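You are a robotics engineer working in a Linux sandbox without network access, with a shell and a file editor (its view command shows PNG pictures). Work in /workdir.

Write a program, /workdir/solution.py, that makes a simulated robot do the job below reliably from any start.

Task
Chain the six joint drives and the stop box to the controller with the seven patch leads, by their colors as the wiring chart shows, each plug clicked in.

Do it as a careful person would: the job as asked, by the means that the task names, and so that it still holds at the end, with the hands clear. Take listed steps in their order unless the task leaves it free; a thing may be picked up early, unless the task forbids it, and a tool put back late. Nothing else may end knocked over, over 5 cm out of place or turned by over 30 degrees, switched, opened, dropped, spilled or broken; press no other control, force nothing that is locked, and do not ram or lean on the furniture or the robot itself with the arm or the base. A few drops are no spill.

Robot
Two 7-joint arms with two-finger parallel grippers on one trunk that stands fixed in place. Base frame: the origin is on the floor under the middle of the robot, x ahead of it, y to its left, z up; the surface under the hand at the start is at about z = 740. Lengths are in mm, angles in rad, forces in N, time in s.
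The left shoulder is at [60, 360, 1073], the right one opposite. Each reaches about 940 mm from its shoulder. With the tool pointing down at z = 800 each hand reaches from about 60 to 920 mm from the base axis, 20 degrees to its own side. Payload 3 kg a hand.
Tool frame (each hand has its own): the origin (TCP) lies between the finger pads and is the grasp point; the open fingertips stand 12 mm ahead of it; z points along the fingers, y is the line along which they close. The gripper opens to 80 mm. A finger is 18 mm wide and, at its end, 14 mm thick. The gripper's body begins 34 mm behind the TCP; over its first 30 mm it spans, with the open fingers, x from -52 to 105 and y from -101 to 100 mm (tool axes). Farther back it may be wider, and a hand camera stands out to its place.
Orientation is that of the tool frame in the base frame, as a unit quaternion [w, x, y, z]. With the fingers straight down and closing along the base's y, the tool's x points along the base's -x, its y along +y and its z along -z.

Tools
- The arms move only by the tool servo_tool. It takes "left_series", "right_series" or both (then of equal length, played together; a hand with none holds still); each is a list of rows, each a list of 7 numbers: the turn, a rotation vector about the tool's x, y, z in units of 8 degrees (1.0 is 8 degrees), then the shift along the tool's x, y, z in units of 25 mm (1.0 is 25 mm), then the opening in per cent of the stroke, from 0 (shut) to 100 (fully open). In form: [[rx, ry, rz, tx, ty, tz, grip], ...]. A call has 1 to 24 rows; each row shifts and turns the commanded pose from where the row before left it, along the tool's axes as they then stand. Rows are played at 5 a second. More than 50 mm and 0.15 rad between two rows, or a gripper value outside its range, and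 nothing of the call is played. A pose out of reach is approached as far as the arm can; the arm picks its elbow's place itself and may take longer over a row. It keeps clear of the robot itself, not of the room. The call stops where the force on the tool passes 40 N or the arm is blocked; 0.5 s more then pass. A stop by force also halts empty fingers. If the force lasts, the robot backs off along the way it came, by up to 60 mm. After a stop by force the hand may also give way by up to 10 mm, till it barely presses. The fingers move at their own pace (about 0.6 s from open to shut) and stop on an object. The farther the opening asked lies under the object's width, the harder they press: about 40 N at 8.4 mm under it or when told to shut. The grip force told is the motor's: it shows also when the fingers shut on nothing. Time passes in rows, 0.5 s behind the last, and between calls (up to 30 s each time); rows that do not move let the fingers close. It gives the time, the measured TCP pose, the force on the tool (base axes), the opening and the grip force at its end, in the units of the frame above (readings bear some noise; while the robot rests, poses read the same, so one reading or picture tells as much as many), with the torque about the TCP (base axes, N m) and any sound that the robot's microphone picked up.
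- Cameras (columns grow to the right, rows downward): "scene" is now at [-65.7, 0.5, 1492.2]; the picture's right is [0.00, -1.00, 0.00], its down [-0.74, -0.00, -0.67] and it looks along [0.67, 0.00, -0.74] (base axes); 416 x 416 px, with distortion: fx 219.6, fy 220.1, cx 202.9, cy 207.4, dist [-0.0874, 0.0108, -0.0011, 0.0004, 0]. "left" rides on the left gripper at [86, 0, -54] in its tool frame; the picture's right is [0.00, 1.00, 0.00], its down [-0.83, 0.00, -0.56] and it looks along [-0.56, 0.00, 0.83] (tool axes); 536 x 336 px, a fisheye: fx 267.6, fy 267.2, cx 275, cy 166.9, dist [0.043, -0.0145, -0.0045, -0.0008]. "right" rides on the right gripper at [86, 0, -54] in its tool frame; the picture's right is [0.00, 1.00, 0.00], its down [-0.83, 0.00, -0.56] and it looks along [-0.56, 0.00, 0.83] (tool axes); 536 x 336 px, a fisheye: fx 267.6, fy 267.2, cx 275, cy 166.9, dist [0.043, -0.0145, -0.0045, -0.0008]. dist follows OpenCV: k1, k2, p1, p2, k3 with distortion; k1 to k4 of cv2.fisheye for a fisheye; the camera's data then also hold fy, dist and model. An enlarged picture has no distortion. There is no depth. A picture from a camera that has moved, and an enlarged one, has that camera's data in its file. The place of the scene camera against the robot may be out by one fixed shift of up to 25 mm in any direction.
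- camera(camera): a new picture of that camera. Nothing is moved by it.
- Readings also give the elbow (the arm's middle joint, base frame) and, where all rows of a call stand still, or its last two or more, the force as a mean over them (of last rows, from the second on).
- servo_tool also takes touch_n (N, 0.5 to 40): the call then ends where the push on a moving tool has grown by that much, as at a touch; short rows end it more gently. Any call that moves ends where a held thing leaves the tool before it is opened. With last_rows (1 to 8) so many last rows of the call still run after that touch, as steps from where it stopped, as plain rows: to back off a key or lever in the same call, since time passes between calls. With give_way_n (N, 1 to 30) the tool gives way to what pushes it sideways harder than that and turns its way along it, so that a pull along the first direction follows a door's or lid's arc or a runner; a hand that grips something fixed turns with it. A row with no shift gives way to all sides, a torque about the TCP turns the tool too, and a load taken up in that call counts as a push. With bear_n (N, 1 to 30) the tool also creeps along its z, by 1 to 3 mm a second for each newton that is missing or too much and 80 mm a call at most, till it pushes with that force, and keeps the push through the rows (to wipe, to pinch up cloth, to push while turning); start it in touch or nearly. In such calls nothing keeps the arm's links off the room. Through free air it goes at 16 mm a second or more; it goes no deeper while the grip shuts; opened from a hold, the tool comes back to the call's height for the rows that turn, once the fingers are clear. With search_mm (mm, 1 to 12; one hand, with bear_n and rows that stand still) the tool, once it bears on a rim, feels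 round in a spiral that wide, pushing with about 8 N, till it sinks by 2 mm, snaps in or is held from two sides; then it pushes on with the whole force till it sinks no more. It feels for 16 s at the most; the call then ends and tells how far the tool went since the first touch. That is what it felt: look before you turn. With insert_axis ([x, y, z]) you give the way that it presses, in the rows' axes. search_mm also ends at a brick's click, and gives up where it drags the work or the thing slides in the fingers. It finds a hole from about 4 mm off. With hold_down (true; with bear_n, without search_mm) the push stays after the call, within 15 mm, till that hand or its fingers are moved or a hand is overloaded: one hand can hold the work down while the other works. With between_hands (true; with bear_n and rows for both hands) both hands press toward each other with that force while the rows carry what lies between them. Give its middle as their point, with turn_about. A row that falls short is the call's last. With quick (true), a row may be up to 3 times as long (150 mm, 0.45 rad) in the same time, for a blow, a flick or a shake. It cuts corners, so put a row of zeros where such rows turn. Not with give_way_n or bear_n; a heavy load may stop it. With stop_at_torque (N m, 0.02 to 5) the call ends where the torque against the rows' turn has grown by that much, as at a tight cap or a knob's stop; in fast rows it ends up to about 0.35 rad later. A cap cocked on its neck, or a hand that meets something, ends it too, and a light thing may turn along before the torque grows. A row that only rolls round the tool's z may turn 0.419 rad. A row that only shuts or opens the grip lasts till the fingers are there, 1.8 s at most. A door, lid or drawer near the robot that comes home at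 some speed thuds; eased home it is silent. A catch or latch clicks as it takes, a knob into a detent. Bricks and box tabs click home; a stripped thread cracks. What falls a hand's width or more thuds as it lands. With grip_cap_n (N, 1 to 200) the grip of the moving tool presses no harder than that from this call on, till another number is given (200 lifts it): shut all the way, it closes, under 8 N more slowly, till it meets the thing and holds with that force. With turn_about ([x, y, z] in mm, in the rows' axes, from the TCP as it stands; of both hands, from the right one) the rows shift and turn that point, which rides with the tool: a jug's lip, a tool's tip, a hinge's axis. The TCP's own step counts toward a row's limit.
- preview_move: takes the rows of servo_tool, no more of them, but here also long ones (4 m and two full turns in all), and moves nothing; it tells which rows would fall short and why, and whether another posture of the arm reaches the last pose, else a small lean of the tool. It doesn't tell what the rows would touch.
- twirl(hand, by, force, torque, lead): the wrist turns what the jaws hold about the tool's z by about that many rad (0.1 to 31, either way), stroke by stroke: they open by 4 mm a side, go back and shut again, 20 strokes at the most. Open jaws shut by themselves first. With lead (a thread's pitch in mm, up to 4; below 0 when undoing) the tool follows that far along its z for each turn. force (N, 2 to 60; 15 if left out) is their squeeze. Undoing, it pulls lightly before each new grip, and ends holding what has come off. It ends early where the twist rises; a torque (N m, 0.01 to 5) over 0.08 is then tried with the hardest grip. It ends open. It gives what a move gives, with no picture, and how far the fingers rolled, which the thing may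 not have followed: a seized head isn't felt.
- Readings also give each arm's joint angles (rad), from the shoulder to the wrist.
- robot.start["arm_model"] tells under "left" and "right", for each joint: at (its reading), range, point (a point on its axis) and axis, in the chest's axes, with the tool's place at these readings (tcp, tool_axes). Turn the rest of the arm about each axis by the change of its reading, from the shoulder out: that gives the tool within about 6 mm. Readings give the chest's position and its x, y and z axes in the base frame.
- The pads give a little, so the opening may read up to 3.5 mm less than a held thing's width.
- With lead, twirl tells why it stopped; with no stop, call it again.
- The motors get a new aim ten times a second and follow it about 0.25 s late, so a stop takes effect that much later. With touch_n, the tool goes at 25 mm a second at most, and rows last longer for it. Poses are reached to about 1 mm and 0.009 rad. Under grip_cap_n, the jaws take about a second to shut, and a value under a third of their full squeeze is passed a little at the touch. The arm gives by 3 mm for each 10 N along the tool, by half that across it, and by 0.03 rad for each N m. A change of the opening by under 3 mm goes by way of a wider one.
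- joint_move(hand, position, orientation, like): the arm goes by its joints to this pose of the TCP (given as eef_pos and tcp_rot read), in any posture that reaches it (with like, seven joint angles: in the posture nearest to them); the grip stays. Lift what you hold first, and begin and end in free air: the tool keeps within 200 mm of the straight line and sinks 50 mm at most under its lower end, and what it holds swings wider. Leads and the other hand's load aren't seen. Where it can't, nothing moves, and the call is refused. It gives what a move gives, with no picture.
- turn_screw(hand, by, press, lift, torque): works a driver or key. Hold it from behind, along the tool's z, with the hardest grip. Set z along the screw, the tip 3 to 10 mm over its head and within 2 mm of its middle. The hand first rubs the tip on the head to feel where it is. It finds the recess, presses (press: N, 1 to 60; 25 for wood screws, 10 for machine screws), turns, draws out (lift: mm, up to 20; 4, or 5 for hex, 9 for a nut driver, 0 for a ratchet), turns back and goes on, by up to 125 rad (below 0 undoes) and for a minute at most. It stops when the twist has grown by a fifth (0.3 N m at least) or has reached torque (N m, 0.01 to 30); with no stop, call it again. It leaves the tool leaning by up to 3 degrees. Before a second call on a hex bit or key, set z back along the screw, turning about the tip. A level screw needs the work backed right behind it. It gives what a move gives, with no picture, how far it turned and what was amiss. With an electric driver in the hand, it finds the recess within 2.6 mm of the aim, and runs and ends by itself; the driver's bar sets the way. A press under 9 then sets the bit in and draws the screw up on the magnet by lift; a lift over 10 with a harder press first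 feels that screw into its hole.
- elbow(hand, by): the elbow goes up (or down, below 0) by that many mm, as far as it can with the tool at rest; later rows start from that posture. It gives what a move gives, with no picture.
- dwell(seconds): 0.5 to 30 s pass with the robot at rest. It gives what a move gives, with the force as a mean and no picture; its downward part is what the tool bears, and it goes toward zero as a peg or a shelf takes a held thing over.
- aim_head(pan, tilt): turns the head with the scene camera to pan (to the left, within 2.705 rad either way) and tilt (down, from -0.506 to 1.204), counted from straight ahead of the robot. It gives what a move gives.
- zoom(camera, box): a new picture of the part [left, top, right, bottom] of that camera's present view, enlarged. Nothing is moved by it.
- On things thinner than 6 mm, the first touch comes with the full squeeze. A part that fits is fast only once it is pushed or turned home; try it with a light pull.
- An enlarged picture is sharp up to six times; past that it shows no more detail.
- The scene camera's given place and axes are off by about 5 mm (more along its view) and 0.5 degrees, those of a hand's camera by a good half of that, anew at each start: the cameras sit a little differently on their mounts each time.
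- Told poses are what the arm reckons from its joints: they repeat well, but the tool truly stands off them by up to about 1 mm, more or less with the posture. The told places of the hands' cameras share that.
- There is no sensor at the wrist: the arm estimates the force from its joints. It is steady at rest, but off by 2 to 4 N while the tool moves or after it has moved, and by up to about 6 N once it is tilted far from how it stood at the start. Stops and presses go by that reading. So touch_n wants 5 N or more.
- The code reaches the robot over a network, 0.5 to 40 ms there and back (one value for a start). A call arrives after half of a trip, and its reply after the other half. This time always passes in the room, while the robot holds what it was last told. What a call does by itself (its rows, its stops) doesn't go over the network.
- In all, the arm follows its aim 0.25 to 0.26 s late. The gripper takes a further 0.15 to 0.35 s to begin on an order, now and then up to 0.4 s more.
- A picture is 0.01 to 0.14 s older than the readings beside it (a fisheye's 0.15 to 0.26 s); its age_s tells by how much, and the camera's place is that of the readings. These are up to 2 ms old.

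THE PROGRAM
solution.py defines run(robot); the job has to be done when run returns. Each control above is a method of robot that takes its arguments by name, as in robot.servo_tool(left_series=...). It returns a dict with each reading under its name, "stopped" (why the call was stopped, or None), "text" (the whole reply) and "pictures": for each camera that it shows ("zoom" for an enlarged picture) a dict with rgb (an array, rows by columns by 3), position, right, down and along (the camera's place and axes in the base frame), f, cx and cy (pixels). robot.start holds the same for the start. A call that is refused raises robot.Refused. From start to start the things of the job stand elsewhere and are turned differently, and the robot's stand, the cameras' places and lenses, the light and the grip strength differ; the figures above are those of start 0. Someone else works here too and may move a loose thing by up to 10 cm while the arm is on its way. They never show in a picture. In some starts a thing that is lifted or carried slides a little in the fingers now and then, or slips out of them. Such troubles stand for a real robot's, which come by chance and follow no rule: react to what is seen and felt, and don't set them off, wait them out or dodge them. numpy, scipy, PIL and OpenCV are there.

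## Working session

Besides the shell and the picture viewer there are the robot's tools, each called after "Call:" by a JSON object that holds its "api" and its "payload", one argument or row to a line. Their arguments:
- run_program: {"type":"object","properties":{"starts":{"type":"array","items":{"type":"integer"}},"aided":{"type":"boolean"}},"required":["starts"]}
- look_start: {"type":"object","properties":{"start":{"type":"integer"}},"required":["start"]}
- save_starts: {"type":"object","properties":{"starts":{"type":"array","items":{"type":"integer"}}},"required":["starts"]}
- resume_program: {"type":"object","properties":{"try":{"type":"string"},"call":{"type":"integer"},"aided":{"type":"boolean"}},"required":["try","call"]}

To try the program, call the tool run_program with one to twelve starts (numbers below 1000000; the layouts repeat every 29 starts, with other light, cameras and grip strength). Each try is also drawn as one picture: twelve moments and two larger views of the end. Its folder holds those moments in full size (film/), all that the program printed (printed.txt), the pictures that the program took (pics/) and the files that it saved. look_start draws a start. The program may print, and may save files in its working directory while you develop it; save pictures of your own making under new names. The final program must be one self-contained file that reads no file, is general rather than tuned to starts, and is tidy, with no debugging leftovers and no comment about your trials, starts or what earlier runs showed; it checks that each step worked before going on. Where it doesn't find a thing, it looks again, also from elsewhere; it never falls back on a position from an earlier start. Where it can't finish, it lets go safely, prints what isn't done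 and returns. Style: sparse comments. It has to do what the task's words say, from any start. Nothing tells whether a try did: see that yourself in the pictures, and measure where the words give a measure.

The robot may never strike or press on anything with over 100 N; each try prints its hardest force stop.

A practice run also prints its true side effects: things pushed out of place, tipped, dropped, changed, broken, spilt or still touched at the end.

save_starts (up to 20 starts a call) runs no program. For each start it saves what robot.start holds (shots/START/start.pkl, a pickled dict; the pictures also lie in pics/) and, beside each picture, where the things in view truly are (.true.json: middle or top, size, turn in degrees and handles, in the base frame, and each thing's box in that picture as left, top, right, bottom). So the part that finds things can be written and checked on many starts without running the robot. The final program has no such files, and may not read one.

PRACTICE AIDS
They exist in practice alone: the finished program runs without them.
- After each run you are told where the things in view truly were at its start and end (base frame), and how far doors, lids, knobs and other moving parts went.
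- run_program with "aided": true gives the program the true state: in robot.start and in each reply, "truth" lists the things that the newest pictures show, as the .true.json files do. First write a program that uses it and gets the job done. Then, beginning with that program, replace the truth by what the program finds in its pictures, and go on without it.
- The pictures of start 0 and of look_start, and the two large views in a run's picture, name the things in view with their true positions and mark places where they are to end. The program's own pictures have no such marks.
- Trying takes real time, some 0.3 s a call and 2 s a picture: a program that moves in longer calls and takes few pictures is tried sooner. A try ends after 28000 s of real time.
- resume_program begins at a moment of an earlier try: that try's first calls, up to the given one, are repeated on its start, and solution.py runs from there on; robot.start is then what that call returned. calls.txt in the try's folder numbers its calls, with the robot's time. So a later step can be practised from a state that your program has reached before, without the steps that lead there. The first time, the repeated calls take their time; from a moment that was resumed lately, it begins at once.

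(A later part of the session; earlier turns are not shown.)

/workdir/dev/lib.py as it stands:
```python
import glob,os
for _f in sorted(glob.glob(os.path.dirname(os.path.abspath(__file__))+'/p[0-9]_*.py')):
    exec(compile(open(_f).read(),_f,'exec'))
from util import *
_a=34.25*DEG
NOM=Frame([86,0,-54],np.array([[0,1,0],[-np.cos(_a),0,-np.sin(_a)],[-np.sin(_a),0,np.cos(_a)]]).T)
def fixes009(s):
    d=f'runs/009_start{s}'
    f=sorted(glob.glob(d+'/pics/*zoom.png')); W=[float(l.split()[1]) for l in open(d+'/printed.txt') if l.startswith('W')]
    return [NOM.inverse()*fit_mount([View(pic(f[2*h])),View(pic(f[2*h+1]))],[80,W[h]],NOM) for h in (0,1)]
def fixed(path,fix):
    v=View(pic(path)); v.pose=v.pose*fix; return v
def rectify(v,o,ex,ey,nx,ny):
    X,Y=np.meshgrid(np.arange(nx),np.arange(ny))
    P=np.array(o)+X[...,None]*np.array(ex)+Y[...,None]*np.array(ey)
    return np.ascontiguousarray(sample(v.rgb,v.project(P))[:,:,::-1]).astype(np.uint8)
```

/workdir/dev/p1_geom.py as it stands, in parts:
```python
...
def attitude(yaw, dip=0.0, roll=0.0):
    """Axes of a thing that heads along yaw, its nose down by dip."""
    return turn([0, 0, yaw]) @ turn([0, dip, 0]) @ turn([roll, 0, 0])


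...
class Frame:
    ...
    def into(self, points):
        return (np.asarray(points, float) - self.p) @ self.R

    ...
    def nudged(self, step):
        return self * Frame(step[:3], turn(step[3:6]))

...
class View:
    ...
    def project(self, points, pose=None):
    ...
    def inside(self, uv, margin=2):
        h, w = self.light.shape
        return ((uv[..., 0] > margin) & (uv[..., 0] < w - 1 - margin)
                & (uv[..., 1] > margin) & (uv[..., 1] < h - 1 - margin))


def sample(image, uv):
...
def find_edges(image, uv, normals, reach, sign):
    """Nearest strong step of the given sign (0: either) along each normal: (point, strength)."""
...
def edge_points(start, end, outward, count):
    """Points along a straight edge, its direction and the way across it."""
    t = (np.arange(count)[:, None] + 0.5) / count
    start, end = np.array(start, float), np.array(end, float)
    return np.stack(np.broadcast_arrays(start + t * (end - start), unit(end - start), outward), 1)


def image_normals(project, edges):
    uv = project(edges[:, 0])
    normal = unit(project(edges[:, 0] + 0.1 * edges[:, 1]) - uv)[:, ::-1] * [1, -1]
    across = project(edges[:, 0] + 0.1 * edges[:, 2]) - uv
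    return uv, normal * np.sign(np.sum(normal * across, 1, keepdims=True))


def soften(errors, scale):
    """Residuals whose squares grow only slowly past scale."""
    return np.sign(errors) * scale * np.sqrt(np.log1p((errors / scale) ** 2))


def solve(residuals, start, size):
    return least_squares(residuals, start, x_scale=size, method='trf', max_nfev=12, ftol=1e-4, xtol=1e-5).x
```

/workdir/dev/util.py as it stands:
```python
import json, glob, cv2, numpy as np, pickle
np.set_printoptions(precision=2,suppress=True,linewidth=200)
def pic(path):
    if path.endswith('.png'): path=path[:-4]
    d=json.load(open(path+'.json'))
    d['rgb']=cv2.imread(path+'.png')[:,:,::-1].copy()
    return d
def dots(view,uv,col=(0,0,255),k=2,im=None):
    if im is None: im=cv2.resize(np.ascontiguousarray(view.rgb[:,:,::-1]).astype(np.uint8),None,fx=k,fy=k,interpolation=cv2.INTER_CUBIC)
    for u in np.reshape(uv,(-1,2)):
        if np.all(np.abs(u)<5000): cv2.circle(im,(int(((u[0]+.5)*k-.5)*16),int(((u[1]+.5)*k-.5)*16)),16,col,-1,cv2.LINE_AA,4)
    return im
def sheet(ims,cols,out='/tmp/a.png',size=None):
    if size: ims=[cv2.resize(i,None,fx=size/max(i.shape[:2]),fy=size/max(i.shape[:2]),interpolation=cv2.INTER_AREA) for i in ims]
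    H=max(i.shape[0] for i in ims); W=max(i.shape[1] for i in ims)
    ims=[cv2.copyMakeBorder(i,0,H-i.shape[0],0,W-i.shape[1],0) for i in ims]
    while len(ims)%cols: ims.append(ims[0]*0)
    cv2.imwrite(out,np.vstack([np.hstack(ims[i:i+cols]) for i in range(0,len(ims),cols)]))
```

View /tmp/a.png

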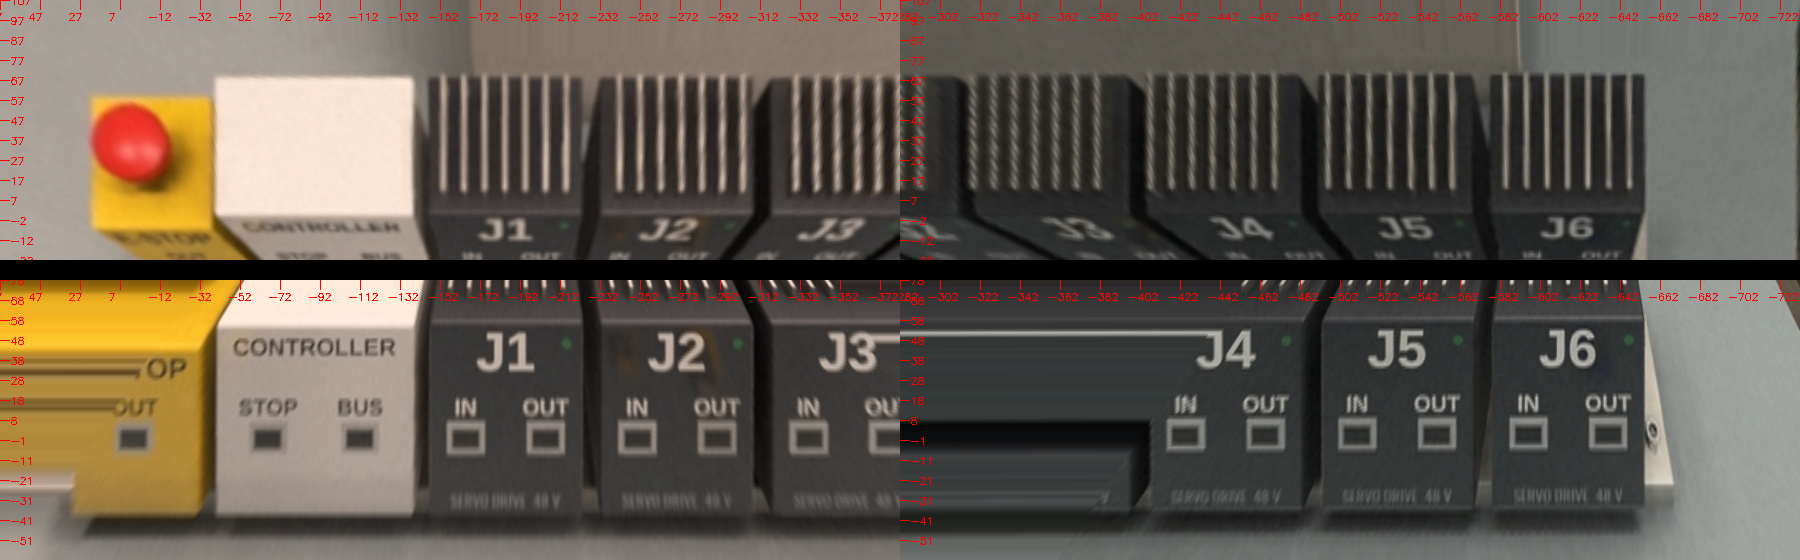

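```bash
cd /workdir
cat > dev/p3_rail.py <<'E'


# ---------------------------------------------------------------- colours

def colour_maps(view):
    """Per lead colour, how strongly each pixel shows it; and brightness against the table's."""
    rgb = cv2.GaussianBlur(view.rgb, (0, 0), 0.7)
    few = rgb[::4, ::4].reshape(-1, 3)
    plain = few[(np.ptp(few, axis=1) < 0.33 * few.max(1)) & (few.min(1) > 30) & (few.max(1) < 250)]
    if len(plain) < 50:
        plain = np.full((1, 3), 128, np.float32)
    rgb = rgb / np.median(plain / plain.mean(1, keepdims=True), axis=0)
    level = float(np.percentile(plain.mean(1), 65))
    r, g, b = np.moveaxis(rgb, 2, 0)
    top = rgb.max(2) + 0.15 * level
    return {'red': (r - np.maximum(g, b) - np.maximum(g - b, 0)) / top,
            'blue': (b - r - 0.5 * np.maximum(g - b, 0)) / top,
            'yellow': (np.minimum(r, g) - b - 0.7 * np.maximum(r - g - 0.3 * r, 0)) / top * 1.2,
            'bright': rgb.mean(2) / level}


# ---------------------------------------------------------------- the rail
# Its frame: origin in the stop box's socket, x into the modules, y to the left, z up.

TABLE_Z = 740.0
SOCKET_HEIGHT = 51.7
SOCKET_Y = -np.cumsum([0, 67, 46, 53] + [40, 46] * 5 + [40]).astype(float)
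SOCKET_NAMES = ['E-STOP OUT', 'STOP', 'BUS'] + [f'J{i} {end}' for i in range(1, 7) for end in ('IN', 'OUT')]
CHART = ['red'] + ['blue'] * 3 + ['yellow'] * 3    # lead k joins sockets 2k and 2k + 1


def patch(xs, ys, zs):
    return np.stack(np.meshgrid(xs, ys, zs), -1).reshape(-1, 3).astype(float)


def locate_rail(views):
    """Rough rail frame from wide pictures: a yellow box, a white one and six dark ones in a row."""
    drives = np.linspace(-153, -649, 9)
    table = -SOCKET_HEIGHT
    groups = [('yellow', np.vstack([patch([0], [-24, 24], [-30, 20]), patch([6], [-24, 0, 24], [46])]), 1.5),
              ('white', patch([6, 60], [-46, -90, -134], [56]), 1.0),
              ('dark', patch([0], drives, [-34, -18]), 1.5),
              ('dark', patch([4], drives, [56]), 1.0),
              ('dark', patch([0], [-153, -649], [-25, 25]), 0.7),
              ('pale', patch([0], [-48, -132], [-25, 18]), 0.7),
              ('pale', patch([-14], drives, [table]), 1.5),
              ('pale', patch([20, 50], [-672], [56]), 0.5)]
    layers = []
    for view in views:
        m = colour_maps(view)
        plain = 1 - np.clip(m['yellow'] * 4 - 0.5, 0, 1)
        maps = {'yellow': 1 - plain, 'white': np.clip((m['bright'] - 0.85) * 5, 0, 1) * plain,
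                'dark': np.clip((0.68 - m['bright']) * 6, 0, 1), 'pale': np.clip((m['bright'] - 0.5) * 6, 0, 1) * plain}
        layers.append({k: cv2.GaussianBlur(v.astype(np.float32), (0, 0), 1.5) for k, v in maps.items()})

    def scores(xy, yaw):
        total = np.zeros(len(xy))
        origins = np.c_[xy, np.full(len(xy), TABLE_Z + SOCKET_HEIGHT)]
        for kind, points, weight in groups:
            world = origins[:, None] + points @ attitude(yaw).T
            value, seen = 0.0, 0.0
            for view, layer in zip(views, layers):
                uv = view.project(world)
                ok = view.inside(uv) / (1 + np.sum(((uv - view.c) / 150) ** 4, -1))
                value, seen = value + ok * sample(layer[kind], uv), seen + ok
            total += weight * ((value + 0.003) / (seen + 0.01)).mean(1)
        return total / sum(g[2] for g in groups)

    best = np.array([790.0, 280.0, 0.0])
    for spans, steps in (((150, 336, 24 * DEG), (12, 14, 3 * DEG)), ((18, 20, 4 * DEG), (3, 4, 0.5 * DEG)),
                         ((4, 4, 0.6 * DEG), (1, 1, 0.15 * DEG))):
        xs, ys, yaws = (c + np.arange(-s, s + d / 2, d) for c, s, d in zip(best, spans, steps))
        xy = patch(xs, ys, [0])[:, :2]
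        table_of_scores = np.array([scores(xy, yaw) for yaw in yaws])
        i, j = np.unravel_index(table_of_scores.argmax(), table_of_scores.shape)
        best = np.array([*xy[j], yaws[i]])
    return Frame([*best[:2], TABLE_Z + SOCKET_HEIGHT], attitude(best[2])), table_of_scores.max()


def socket_edges(index):
    """Edges of a socket's hole and of its frame, with the sign of each step in brightness."""
    edges, signs = [], []
    middle = np.array([0, SOCKET_Y[index], 0])
    for w, h, sign in [(6.45, 4.45, 1), (9.55, 8.05, -1)]:
        for s in (1, -1):
            edges += [edge_points(middle + [0, s * w, 1 - h], middle + [0, s * w, h - 1], [0, s, 0], 6),
                      edge_points(middle + [0, 1 - w, s * h], middle + [0, w - 1, s * h], [0, 0, s], 6)]
            signs += [sign if index > 2 or sign > 0 else -sign] * 12
    keep = 48 if index > 2 else 24
    return np.vstack(edges)[:keep], np.array(signs)[:keep]


def fit_sockets(views, rail, indices, play, yaw_play):
    """The rail's frame refined on empty sockets; with how many sockets were matched."""
    parts = [socket_edges(i) for i in indices]
    edges, signs = np.vstack([p[0] for p in parts]), np.concatenate([p[1] for p in parts])
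    owner = np.concatenate([np.full(len(p[1]), i) for i, p in zip(indices, parts)])
    x = np.zeros(4)

    def placed(x):
        return rail.nudged([*x[:3], 0, 0, x[3]])

    pivot = np.array([0, np.mean(SOCKET_Y[indices]), 0])
    rail, edges = rail.nudged([*pivot, 0, 0, 0]), edges - np.array([pivot, 0 * UP, 0 * UP])
    sights = [image_normals(lambda p: v.project(rail.out(p)), edges) for v in views]
    used = [v.inside(uv, 8) for v, (uv, _) in zip(views, sights)]
    if sum(u.sum() for u in used) < 24:
        return rail.nudged([*-pivot, 0, 0, 0]), 0
    span = np.arange(-play, play + 0.1, 0.75)
    shifts = patch(span, span, [0])
    best = -np.inf
    for yaw in np.linspace(-yaw_play, yaw_play, 1 + 2 * int(yaw_play / 0.012)):
        total = 0
        for view, (_, n), use in zip(views, sights, used):
            uv = view.project(rail.out(edges[use, 0] @ attitude(yaw).T + shifts[:, None]))
            step = (sample(view.light, uv + 2 * n[use]) - sample(view.light, uv - 2 * n[use])) * signs[use]
            total = total + np.clip(step, -0.25, 0.25).sum(1)
        if total.max() > best:
            best, x = total.max(), np.array([*shifts[total.argmax()], yaw])
    for reach in (4, 2.5, 1.5):
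        seen = []
        for view, use in zip(views, used):
            uv, n = image_normals(lambda p: view.project(placed(x).out(p)), edges)
            q, strength = find_edges(view.light, uv, n, reach, signs)
            ok = (strength > 0.012) & view.inside(q) & use
            seen.append((view, edges[ok, 0], q[ok], n[ok], owner[ok]))

        def errors(x):
            return np.concatenate([np.sum((v.project(placed(x).out(p)) - q) * n, 1) for v, p, q, n, _ in seen])

        x = solve(lambda x: np.r_[soften(errors(x), reach / 3), x[:2] / play, x[2] / 1.0, x[3] / (yaw_play + 1e-4)],
                  x, [1, 1, 1, 0.01])
    hits = np.concatenate([s[4] for s in seen])[np.abs(errors(x)) < 0.9]
    matched = sum(np.sum(hits == i) > 0.6 * np.sum(owner == i) for i in indices)
    return placed(x).nudged([*-pivot, 0, 0, 0]), matched
E
cat > /tmp/t.py <<'E'
import sys,time; sys.path.insert(0,'dev')
from lib import *
ims=[]
for s in (0,1,3,4,5,7,14,18,21,24,25,27):
    F=fixes009(s); d=f'runs/009_start{s}/pics/'
    V=[fixed(glob.glob(d+f'0[01][1-9]_{h}.png')[0] if glob.glob(d+f'0[01][1-9]_{h}.png') else glob.glob(d+f'010_{h}.png')[0],f) for h,f in zip(('left','right'),F)]
    t=time.time(); rail,sc=locate_rail(V); t=time.time()-t
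    z=sorted(glob.glob(d+'*zoom.png')); Z=[fixed(z[0],F[0]),fixed(z[2],F[1])]
    t2=time.time(); r2,m=fit_sockets(Z,rail,list(range(15)),8,0.025)
    print(s,rail.p,round(rail.yaw/DEG,2),round(sc,2),round(t,1),'fine',rail.into(r2.p),round(r2.yaw/DEG,2),m,round(time.time()-t2,1))
    if s in (4,24):
        m=colour_maps(V[0]); ims+=[np.clip(np.dstack([m['blue'],m['yellow'],m['red']])*400,0,255).astype(np.uint8)]
        m=colour_maps(V[1]); ims+=[np.clip(np.dstack([m['blue'],m['yellow'],m['red']])*400,0,255).astype(np.uint8)]
sheet(ims,2)
E
python3 /tmp/t.py
```

```text
0 [795.  363.  791.7] -0.05 0.98 0.7 fine [-3.19 -0.14 -1.47] 0.16 15 0.1
1 [796.  314.  791.7] -0.15 0.98 0.7 fine [-2.44 -1.31 -1.03] -0.05 15 0.1
3 [748.  215.  791.7] -0.15 0.96 0.7 fine [-5.24 -2.03 -0.44] 0.06 14 0.1
4 [796.  216.  791.7] 0.0 0.98 0.7 fine [-2.64 -2.17 -0.57] -0.04 9 0.1
5 [796.  215.  791.7] 0.15 0.98 0.7 fine [-2.39 -1.76 -0.84] -0.02 14 0.1
7 [795.  167.  791.7] 0.0 0.94 0.7 fine [-2.62 -4.61 -0.6 ] 0.01 12 0.1
14 [745.  165.  791.7] 0.15 0.89 0.7 fine [-3.33 -4.17 -0.62] 0.39 7 0.1
18 [750.  265.  791.7] -0.35 0.96 0.7 fine [-5.31 -3.24 -1.59] -0.08 11 0.1
21 [796.  363.  791.7] 0.0 0.98 0.7 fine [-3.21 -1.03 -1.37] 0.24 11 0.1
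24 [749.  364.  791.7] -0.35 0.95 0.7 fine [-5.29 -1.68  1.6 ] -0.14 12 0.1
25 [745.  164.  791.7] 0.15 0.86 0.7 fine [-3.41 -2.75 -0.83] 0.3 8 0.1
27 [746.  363.  791.7] -0.15 0.96 0.7 fine [-3.95 -1.07 -1.38] 0.12 13 0.1
```

View /tmp/a.png

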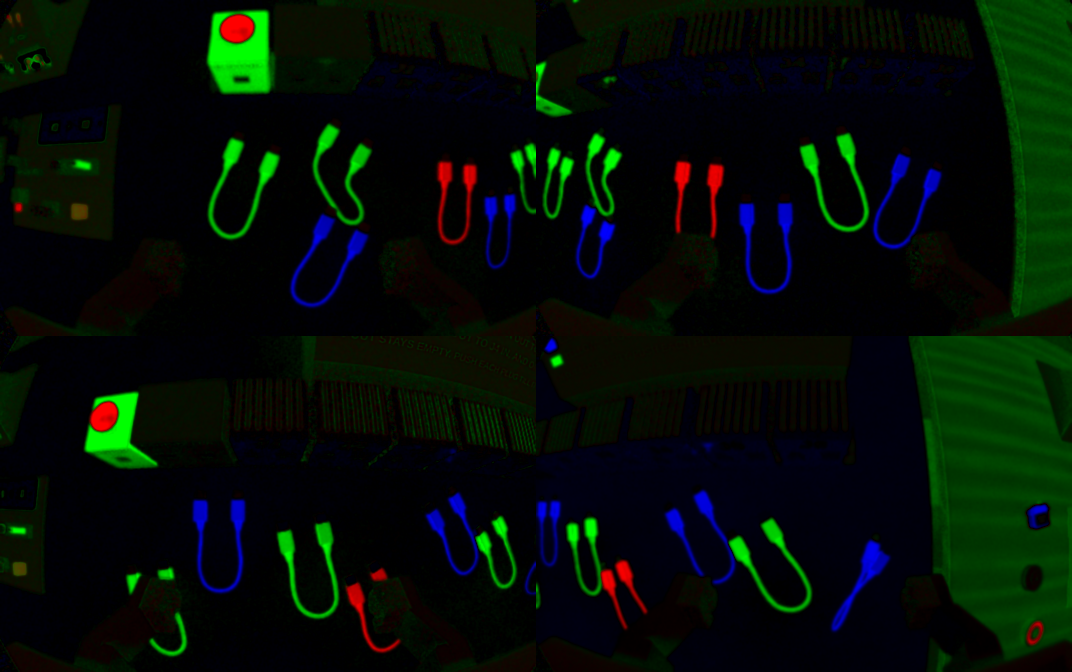

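```bash
cd /workdir; ls dev runs; wc -l dev/*.py; cat dev/p1_geom.py dev/p2_cal.py
```

```text
dev:
base.py
geo.py
lib.py
mont.py
p1_geom.py
p2_cal.py
p3_rail.py
util.py

runs:
003_start0
004_start0
005_start0
006_start0
007_start0
008_start0
009_start0
009_start1
009_start14
009_start18
009_start21
009_start24
009_start25
009_start27
009_start3
009_start4
009_start5
009_start7
   40 dev/base.py
   38 dev/geo.py
   16 dev/lib.py
   14 dev/mont.py
  138 dev/p1_geom.py
   42 dev/p2_cal.py
  135 dev/p3_rail.py
   18 dev/util.py
  441 total
import numpy as np
import cv2
from scipy import ndimage
from scipy.optimize import least_squares
from scipy.spatial.transform import Rotation

UP = np.array([0.0, 0.0, 1.0])
DEG = np.pi / 180


# ---------------------------------------------------------------- geometry

def unit(v):
    v = np.asarray(v, float)
    return v / (np.linalg.norm(v, axis=-1, keepdims=True) + 1e-12)


def turn(rotvec):
    return cv2.Rodrigues(np.asarray(rotvec, float))[0]


def rotvec(matrix):
    return Rotation.from_matrix(matrix).as_rotvec()


def wrap(angle):
    return (angle + np.pi) % (2 * np.pi) - np.pi


def attitude(yaw, dip=0.0, roll=0.0):
    """Axes of a thing that heads along yaw, its nose down by dip."""
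    return turn([0, 0, yaw]) @ turn([0, dip, 0]) @ turn([roll, 0, 0])


def hand_axes(yaw, lean):
    """Tool axes with the camera in front and the fingers leaning ahead."""
    return attitude(yaw, -lean) @ np.diag([1.0, -1.0, -1.0])


class Frame:
    def __init__(self, p, R):
        self.p, self.R = np.array(p, float), np.array(R, float)

    def out(self, points):
        return np.asarray(points, float) @ self.R.T + self.p

    def into(self, points):
        return (np.asarray(points, float) - self.p) @ self.R

    def __mul__(self, other):
        return Frame(self.out(other.p), self.R @ other.R)

    def inverse(self):
        return Frame(-self.R.T @ self.p, self.R.T)

    def nudged(self, step):
        return self * Frame(step[:3], turn(step[3:6]))

    @property
    def yaw(self):
        return np.arctan2(self.R[1, 0], self.R[0, 0])


class View:
    """A picture with its lens and the camera's pose."""

    def __init__(self, picture, pose=None):
        self.rgb = np.asarray(picture['rgb'], np.float32)
        axes = np.array([picture['right'], picture['down'], picture['along']], float).T
        self.pose = pose or Frame(picture['position'], turn(rotvec(axes)))
        self.f = np.array([picture['f'], picture.get('fy', picture['f'])], float)
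        self.c = np.array([picture['cx'], picture['cy']], float)
        self.dist = picture['dist'] if picture.get('model') == 'fisheye' else None
        self.light = np.log(cv2.GaussianBlur(self.rgb.mean(2), (0, 0), 0.8) + 25)

    def project(self, points, pose=None):
        q = (pose or self.pose).into(points)
        if self.dist is None:
            return q[..., :2] / np.maximum(q[..., 2:], 1.0) * self.f + self.c
        r = np.linalg.norm(q[..., :2], axis=-1, keepdims=True) + 1e-9
        t = np.minimum(np.arctan2(r, q[..., 2:]), 1.3)
        bent = t * np.polyval([*self.dist[3::-1], 1.0], t * t)
        return q[..., :2] / r * bent * self.f + self.c

    def inside(self, uv, margin=2):
        h, w = self.light.shape
        return ((uv[..., 0] > margin) & (uv[..., 0] < w - 1 - margin)
                & (uv[..., 1] > margin) & (uv[..., 1] < h - 1 - margin))


def sample(image, uv):
    uv = np.asarray(uv, np.float32)
    flat = uv.reshape(-1, 2)
    pad = np.zeros((-len(flat) % 512 or 512 * (len(flat) == 0), 2), np.float32)
    values = cv2.remap(image, np.vstack([flat, pad]).reshape(-1, 512, 2), None,
                       cv2.INTER_LINEAR, borderMode=cv2.BORDER_REPLICATE)
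    return values.reshape(-1, *image.shape[2:])[:len(flat)].reshape(uv.shape[:-1] + image.shape[2:])


def find_edges(image, uv, normals, reach, sign):
    """Nearest strong step of the given sign (0: either) along each normal: (point, strength)."""
    steps = np.arange(-reach - 2, reach + 2.01, 0.5)
    along = normals[:, ::-1] * [1, -1]
    line = uv[:, None] + steps[None, :, None] * normals[:, None]
    profile = sum(sample(image, line + k * along[:, None]) for k in (-1.5, 0, 1.5)) / 3
    slope = 2 * ndimage.gaussian_filter1d(profile, 1.6, axis=1, order=1, mode='nearest')
    sign = np.broadcast_to(sign, len(uv))[:, None]
    slope = np.where(sign == 0, np.abs(slope), slope * sign)
    best = 3 + np.argmax((slope * (1 - 0.5 * (steps / (reach + 2)) ** 2))[:, 3:-3], axis=1)
    row = np.arange(len(uv))
    best += (slope[row, best + 1] > slope[row, best]) * 1 - (slope[row, best - 1] > slope[row, best])
    a, b, c = slope[row, best - 1], slope[row, best], slope[row, best + 1]
    peak = (b >= a) & (b >= c) & (b > 0)
    shift = steps[best] + 0.25 * np.where(peak, (a - c) / (a - 2 * b + c - 1e-9), 0)
    return uv + shift[:, None] * normals, np.where(peak, b, 0.0)


def edge_points(start, end, outward, count):
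    """Points along a straight edge, its direction and the way across it."""
    t = (np.arange(count)[:, None] + 0.5) / count
    start, end = np.array(start, float), np.array(end, float)
    return np.stack(np.broadcast_arrays(start + t * (end - start), unit(end - start), outward), 1)


def image_normals(project, edges):
    uv = project(edges[:, 0])
    normal = unit(project(edges[:, 0] + 0.1 * edges[:, 1]) - uv)[:, ::-1] * [1, -1]
    across = project(edges[:, 0] + 0.1 * edges[:, 2]) - uv
    return uv, normal * np.sign(np.sum(normal * across, 1, keepdims=True))


def soften(errors, scale):
    """Residuals whose squares grow only slowly past scale."""
    return np.sign(errors) * scale * np.sqrt(np.log1p((errors / scale) ** 2))


def solve(residuals, start, size):
    return least_squares(residuals, start, x_scale=size, method='trf', max_nfev=12, ftol=1e-4, xtol=1e-5).x


# ---------------------------------------------------------------- hand camera on its mount

def pad_edges(width):
    edges = []
    for s in (1, -1):
        y = s * width / 2
        edges += [edge_points([8.3, y + s * 9.43, -3.5], [8.3, y + s * 9.43, 7], [0, s, 0], 14),
                  edge_points([6.8, y + s * 8.04, -5], [-7, y + s * 8.04, -5], [0, s, 0], 14),
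                  edge_points([-8.5, y + s * 2.5, -5], [-8.5, y + s * 7.5, -5], [-1, 0, 0], 10),
                  edge_points([8.3, y + s * 2.5, 10.55], [8.3, y + s * 8, 10.55], [0, 0, 1], 10)]
    return np.vstack(edges)


def fit_mount(views, widths, told):
    """The camera's true pose in the tool frame, from the dark finger pads; None if they don't fit."""
    models = [pad_edges(w) for w in widths]

    def contrast(shift):
        pose, total = told.nudged([*shift, 0, 0, 0]), 0.0
        for view, edges in zip(views, models):
            uv, n = image_normals(lambda p: view.project(p, pose), edges[::2])
            total += np.minimum(sample(view.light, uv + 4 * n) - sample(view.light, uv - 4 * n), 0.5).sum()
        return total

    x = np.zeros(6)
    x[:3] = max(((i, j, k) for i in range(-7, 8) for j in range(-7, 8) for k in range(-12, 13, 4)), key=contrast)
    for reach in (10, 5, 2.5):
        seen = []
        for view, edges in zip(views, models):
            uv, n = image_normals(lambda p: view.project(p, told.nudged(x)), edges)
            q, strength = find_edges(view.light, uv, n, reach, 1)
            ok = (strength > 0.03) & view.inside(q)
            seen.append((view, edges[ok, 0], q[ok], n[ok]))

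        def errors(x):
            return np.concatenate([np.sum((v.project(p, told.nudged(x)) - q) * n, 1) for v, p, q, n in seen])

        x = solve(lambda x: np.r_[soften(errors(x), reach / 4), x[:3] / 12, x[3:] / 0.015], x, [1] * 3 + [0.01] * 3)
    good = np.sum(np.abs(errors(x)) < 0.8) / sum(map(len, models))
    return told.nudged(x) if good > 0.6 else None
```

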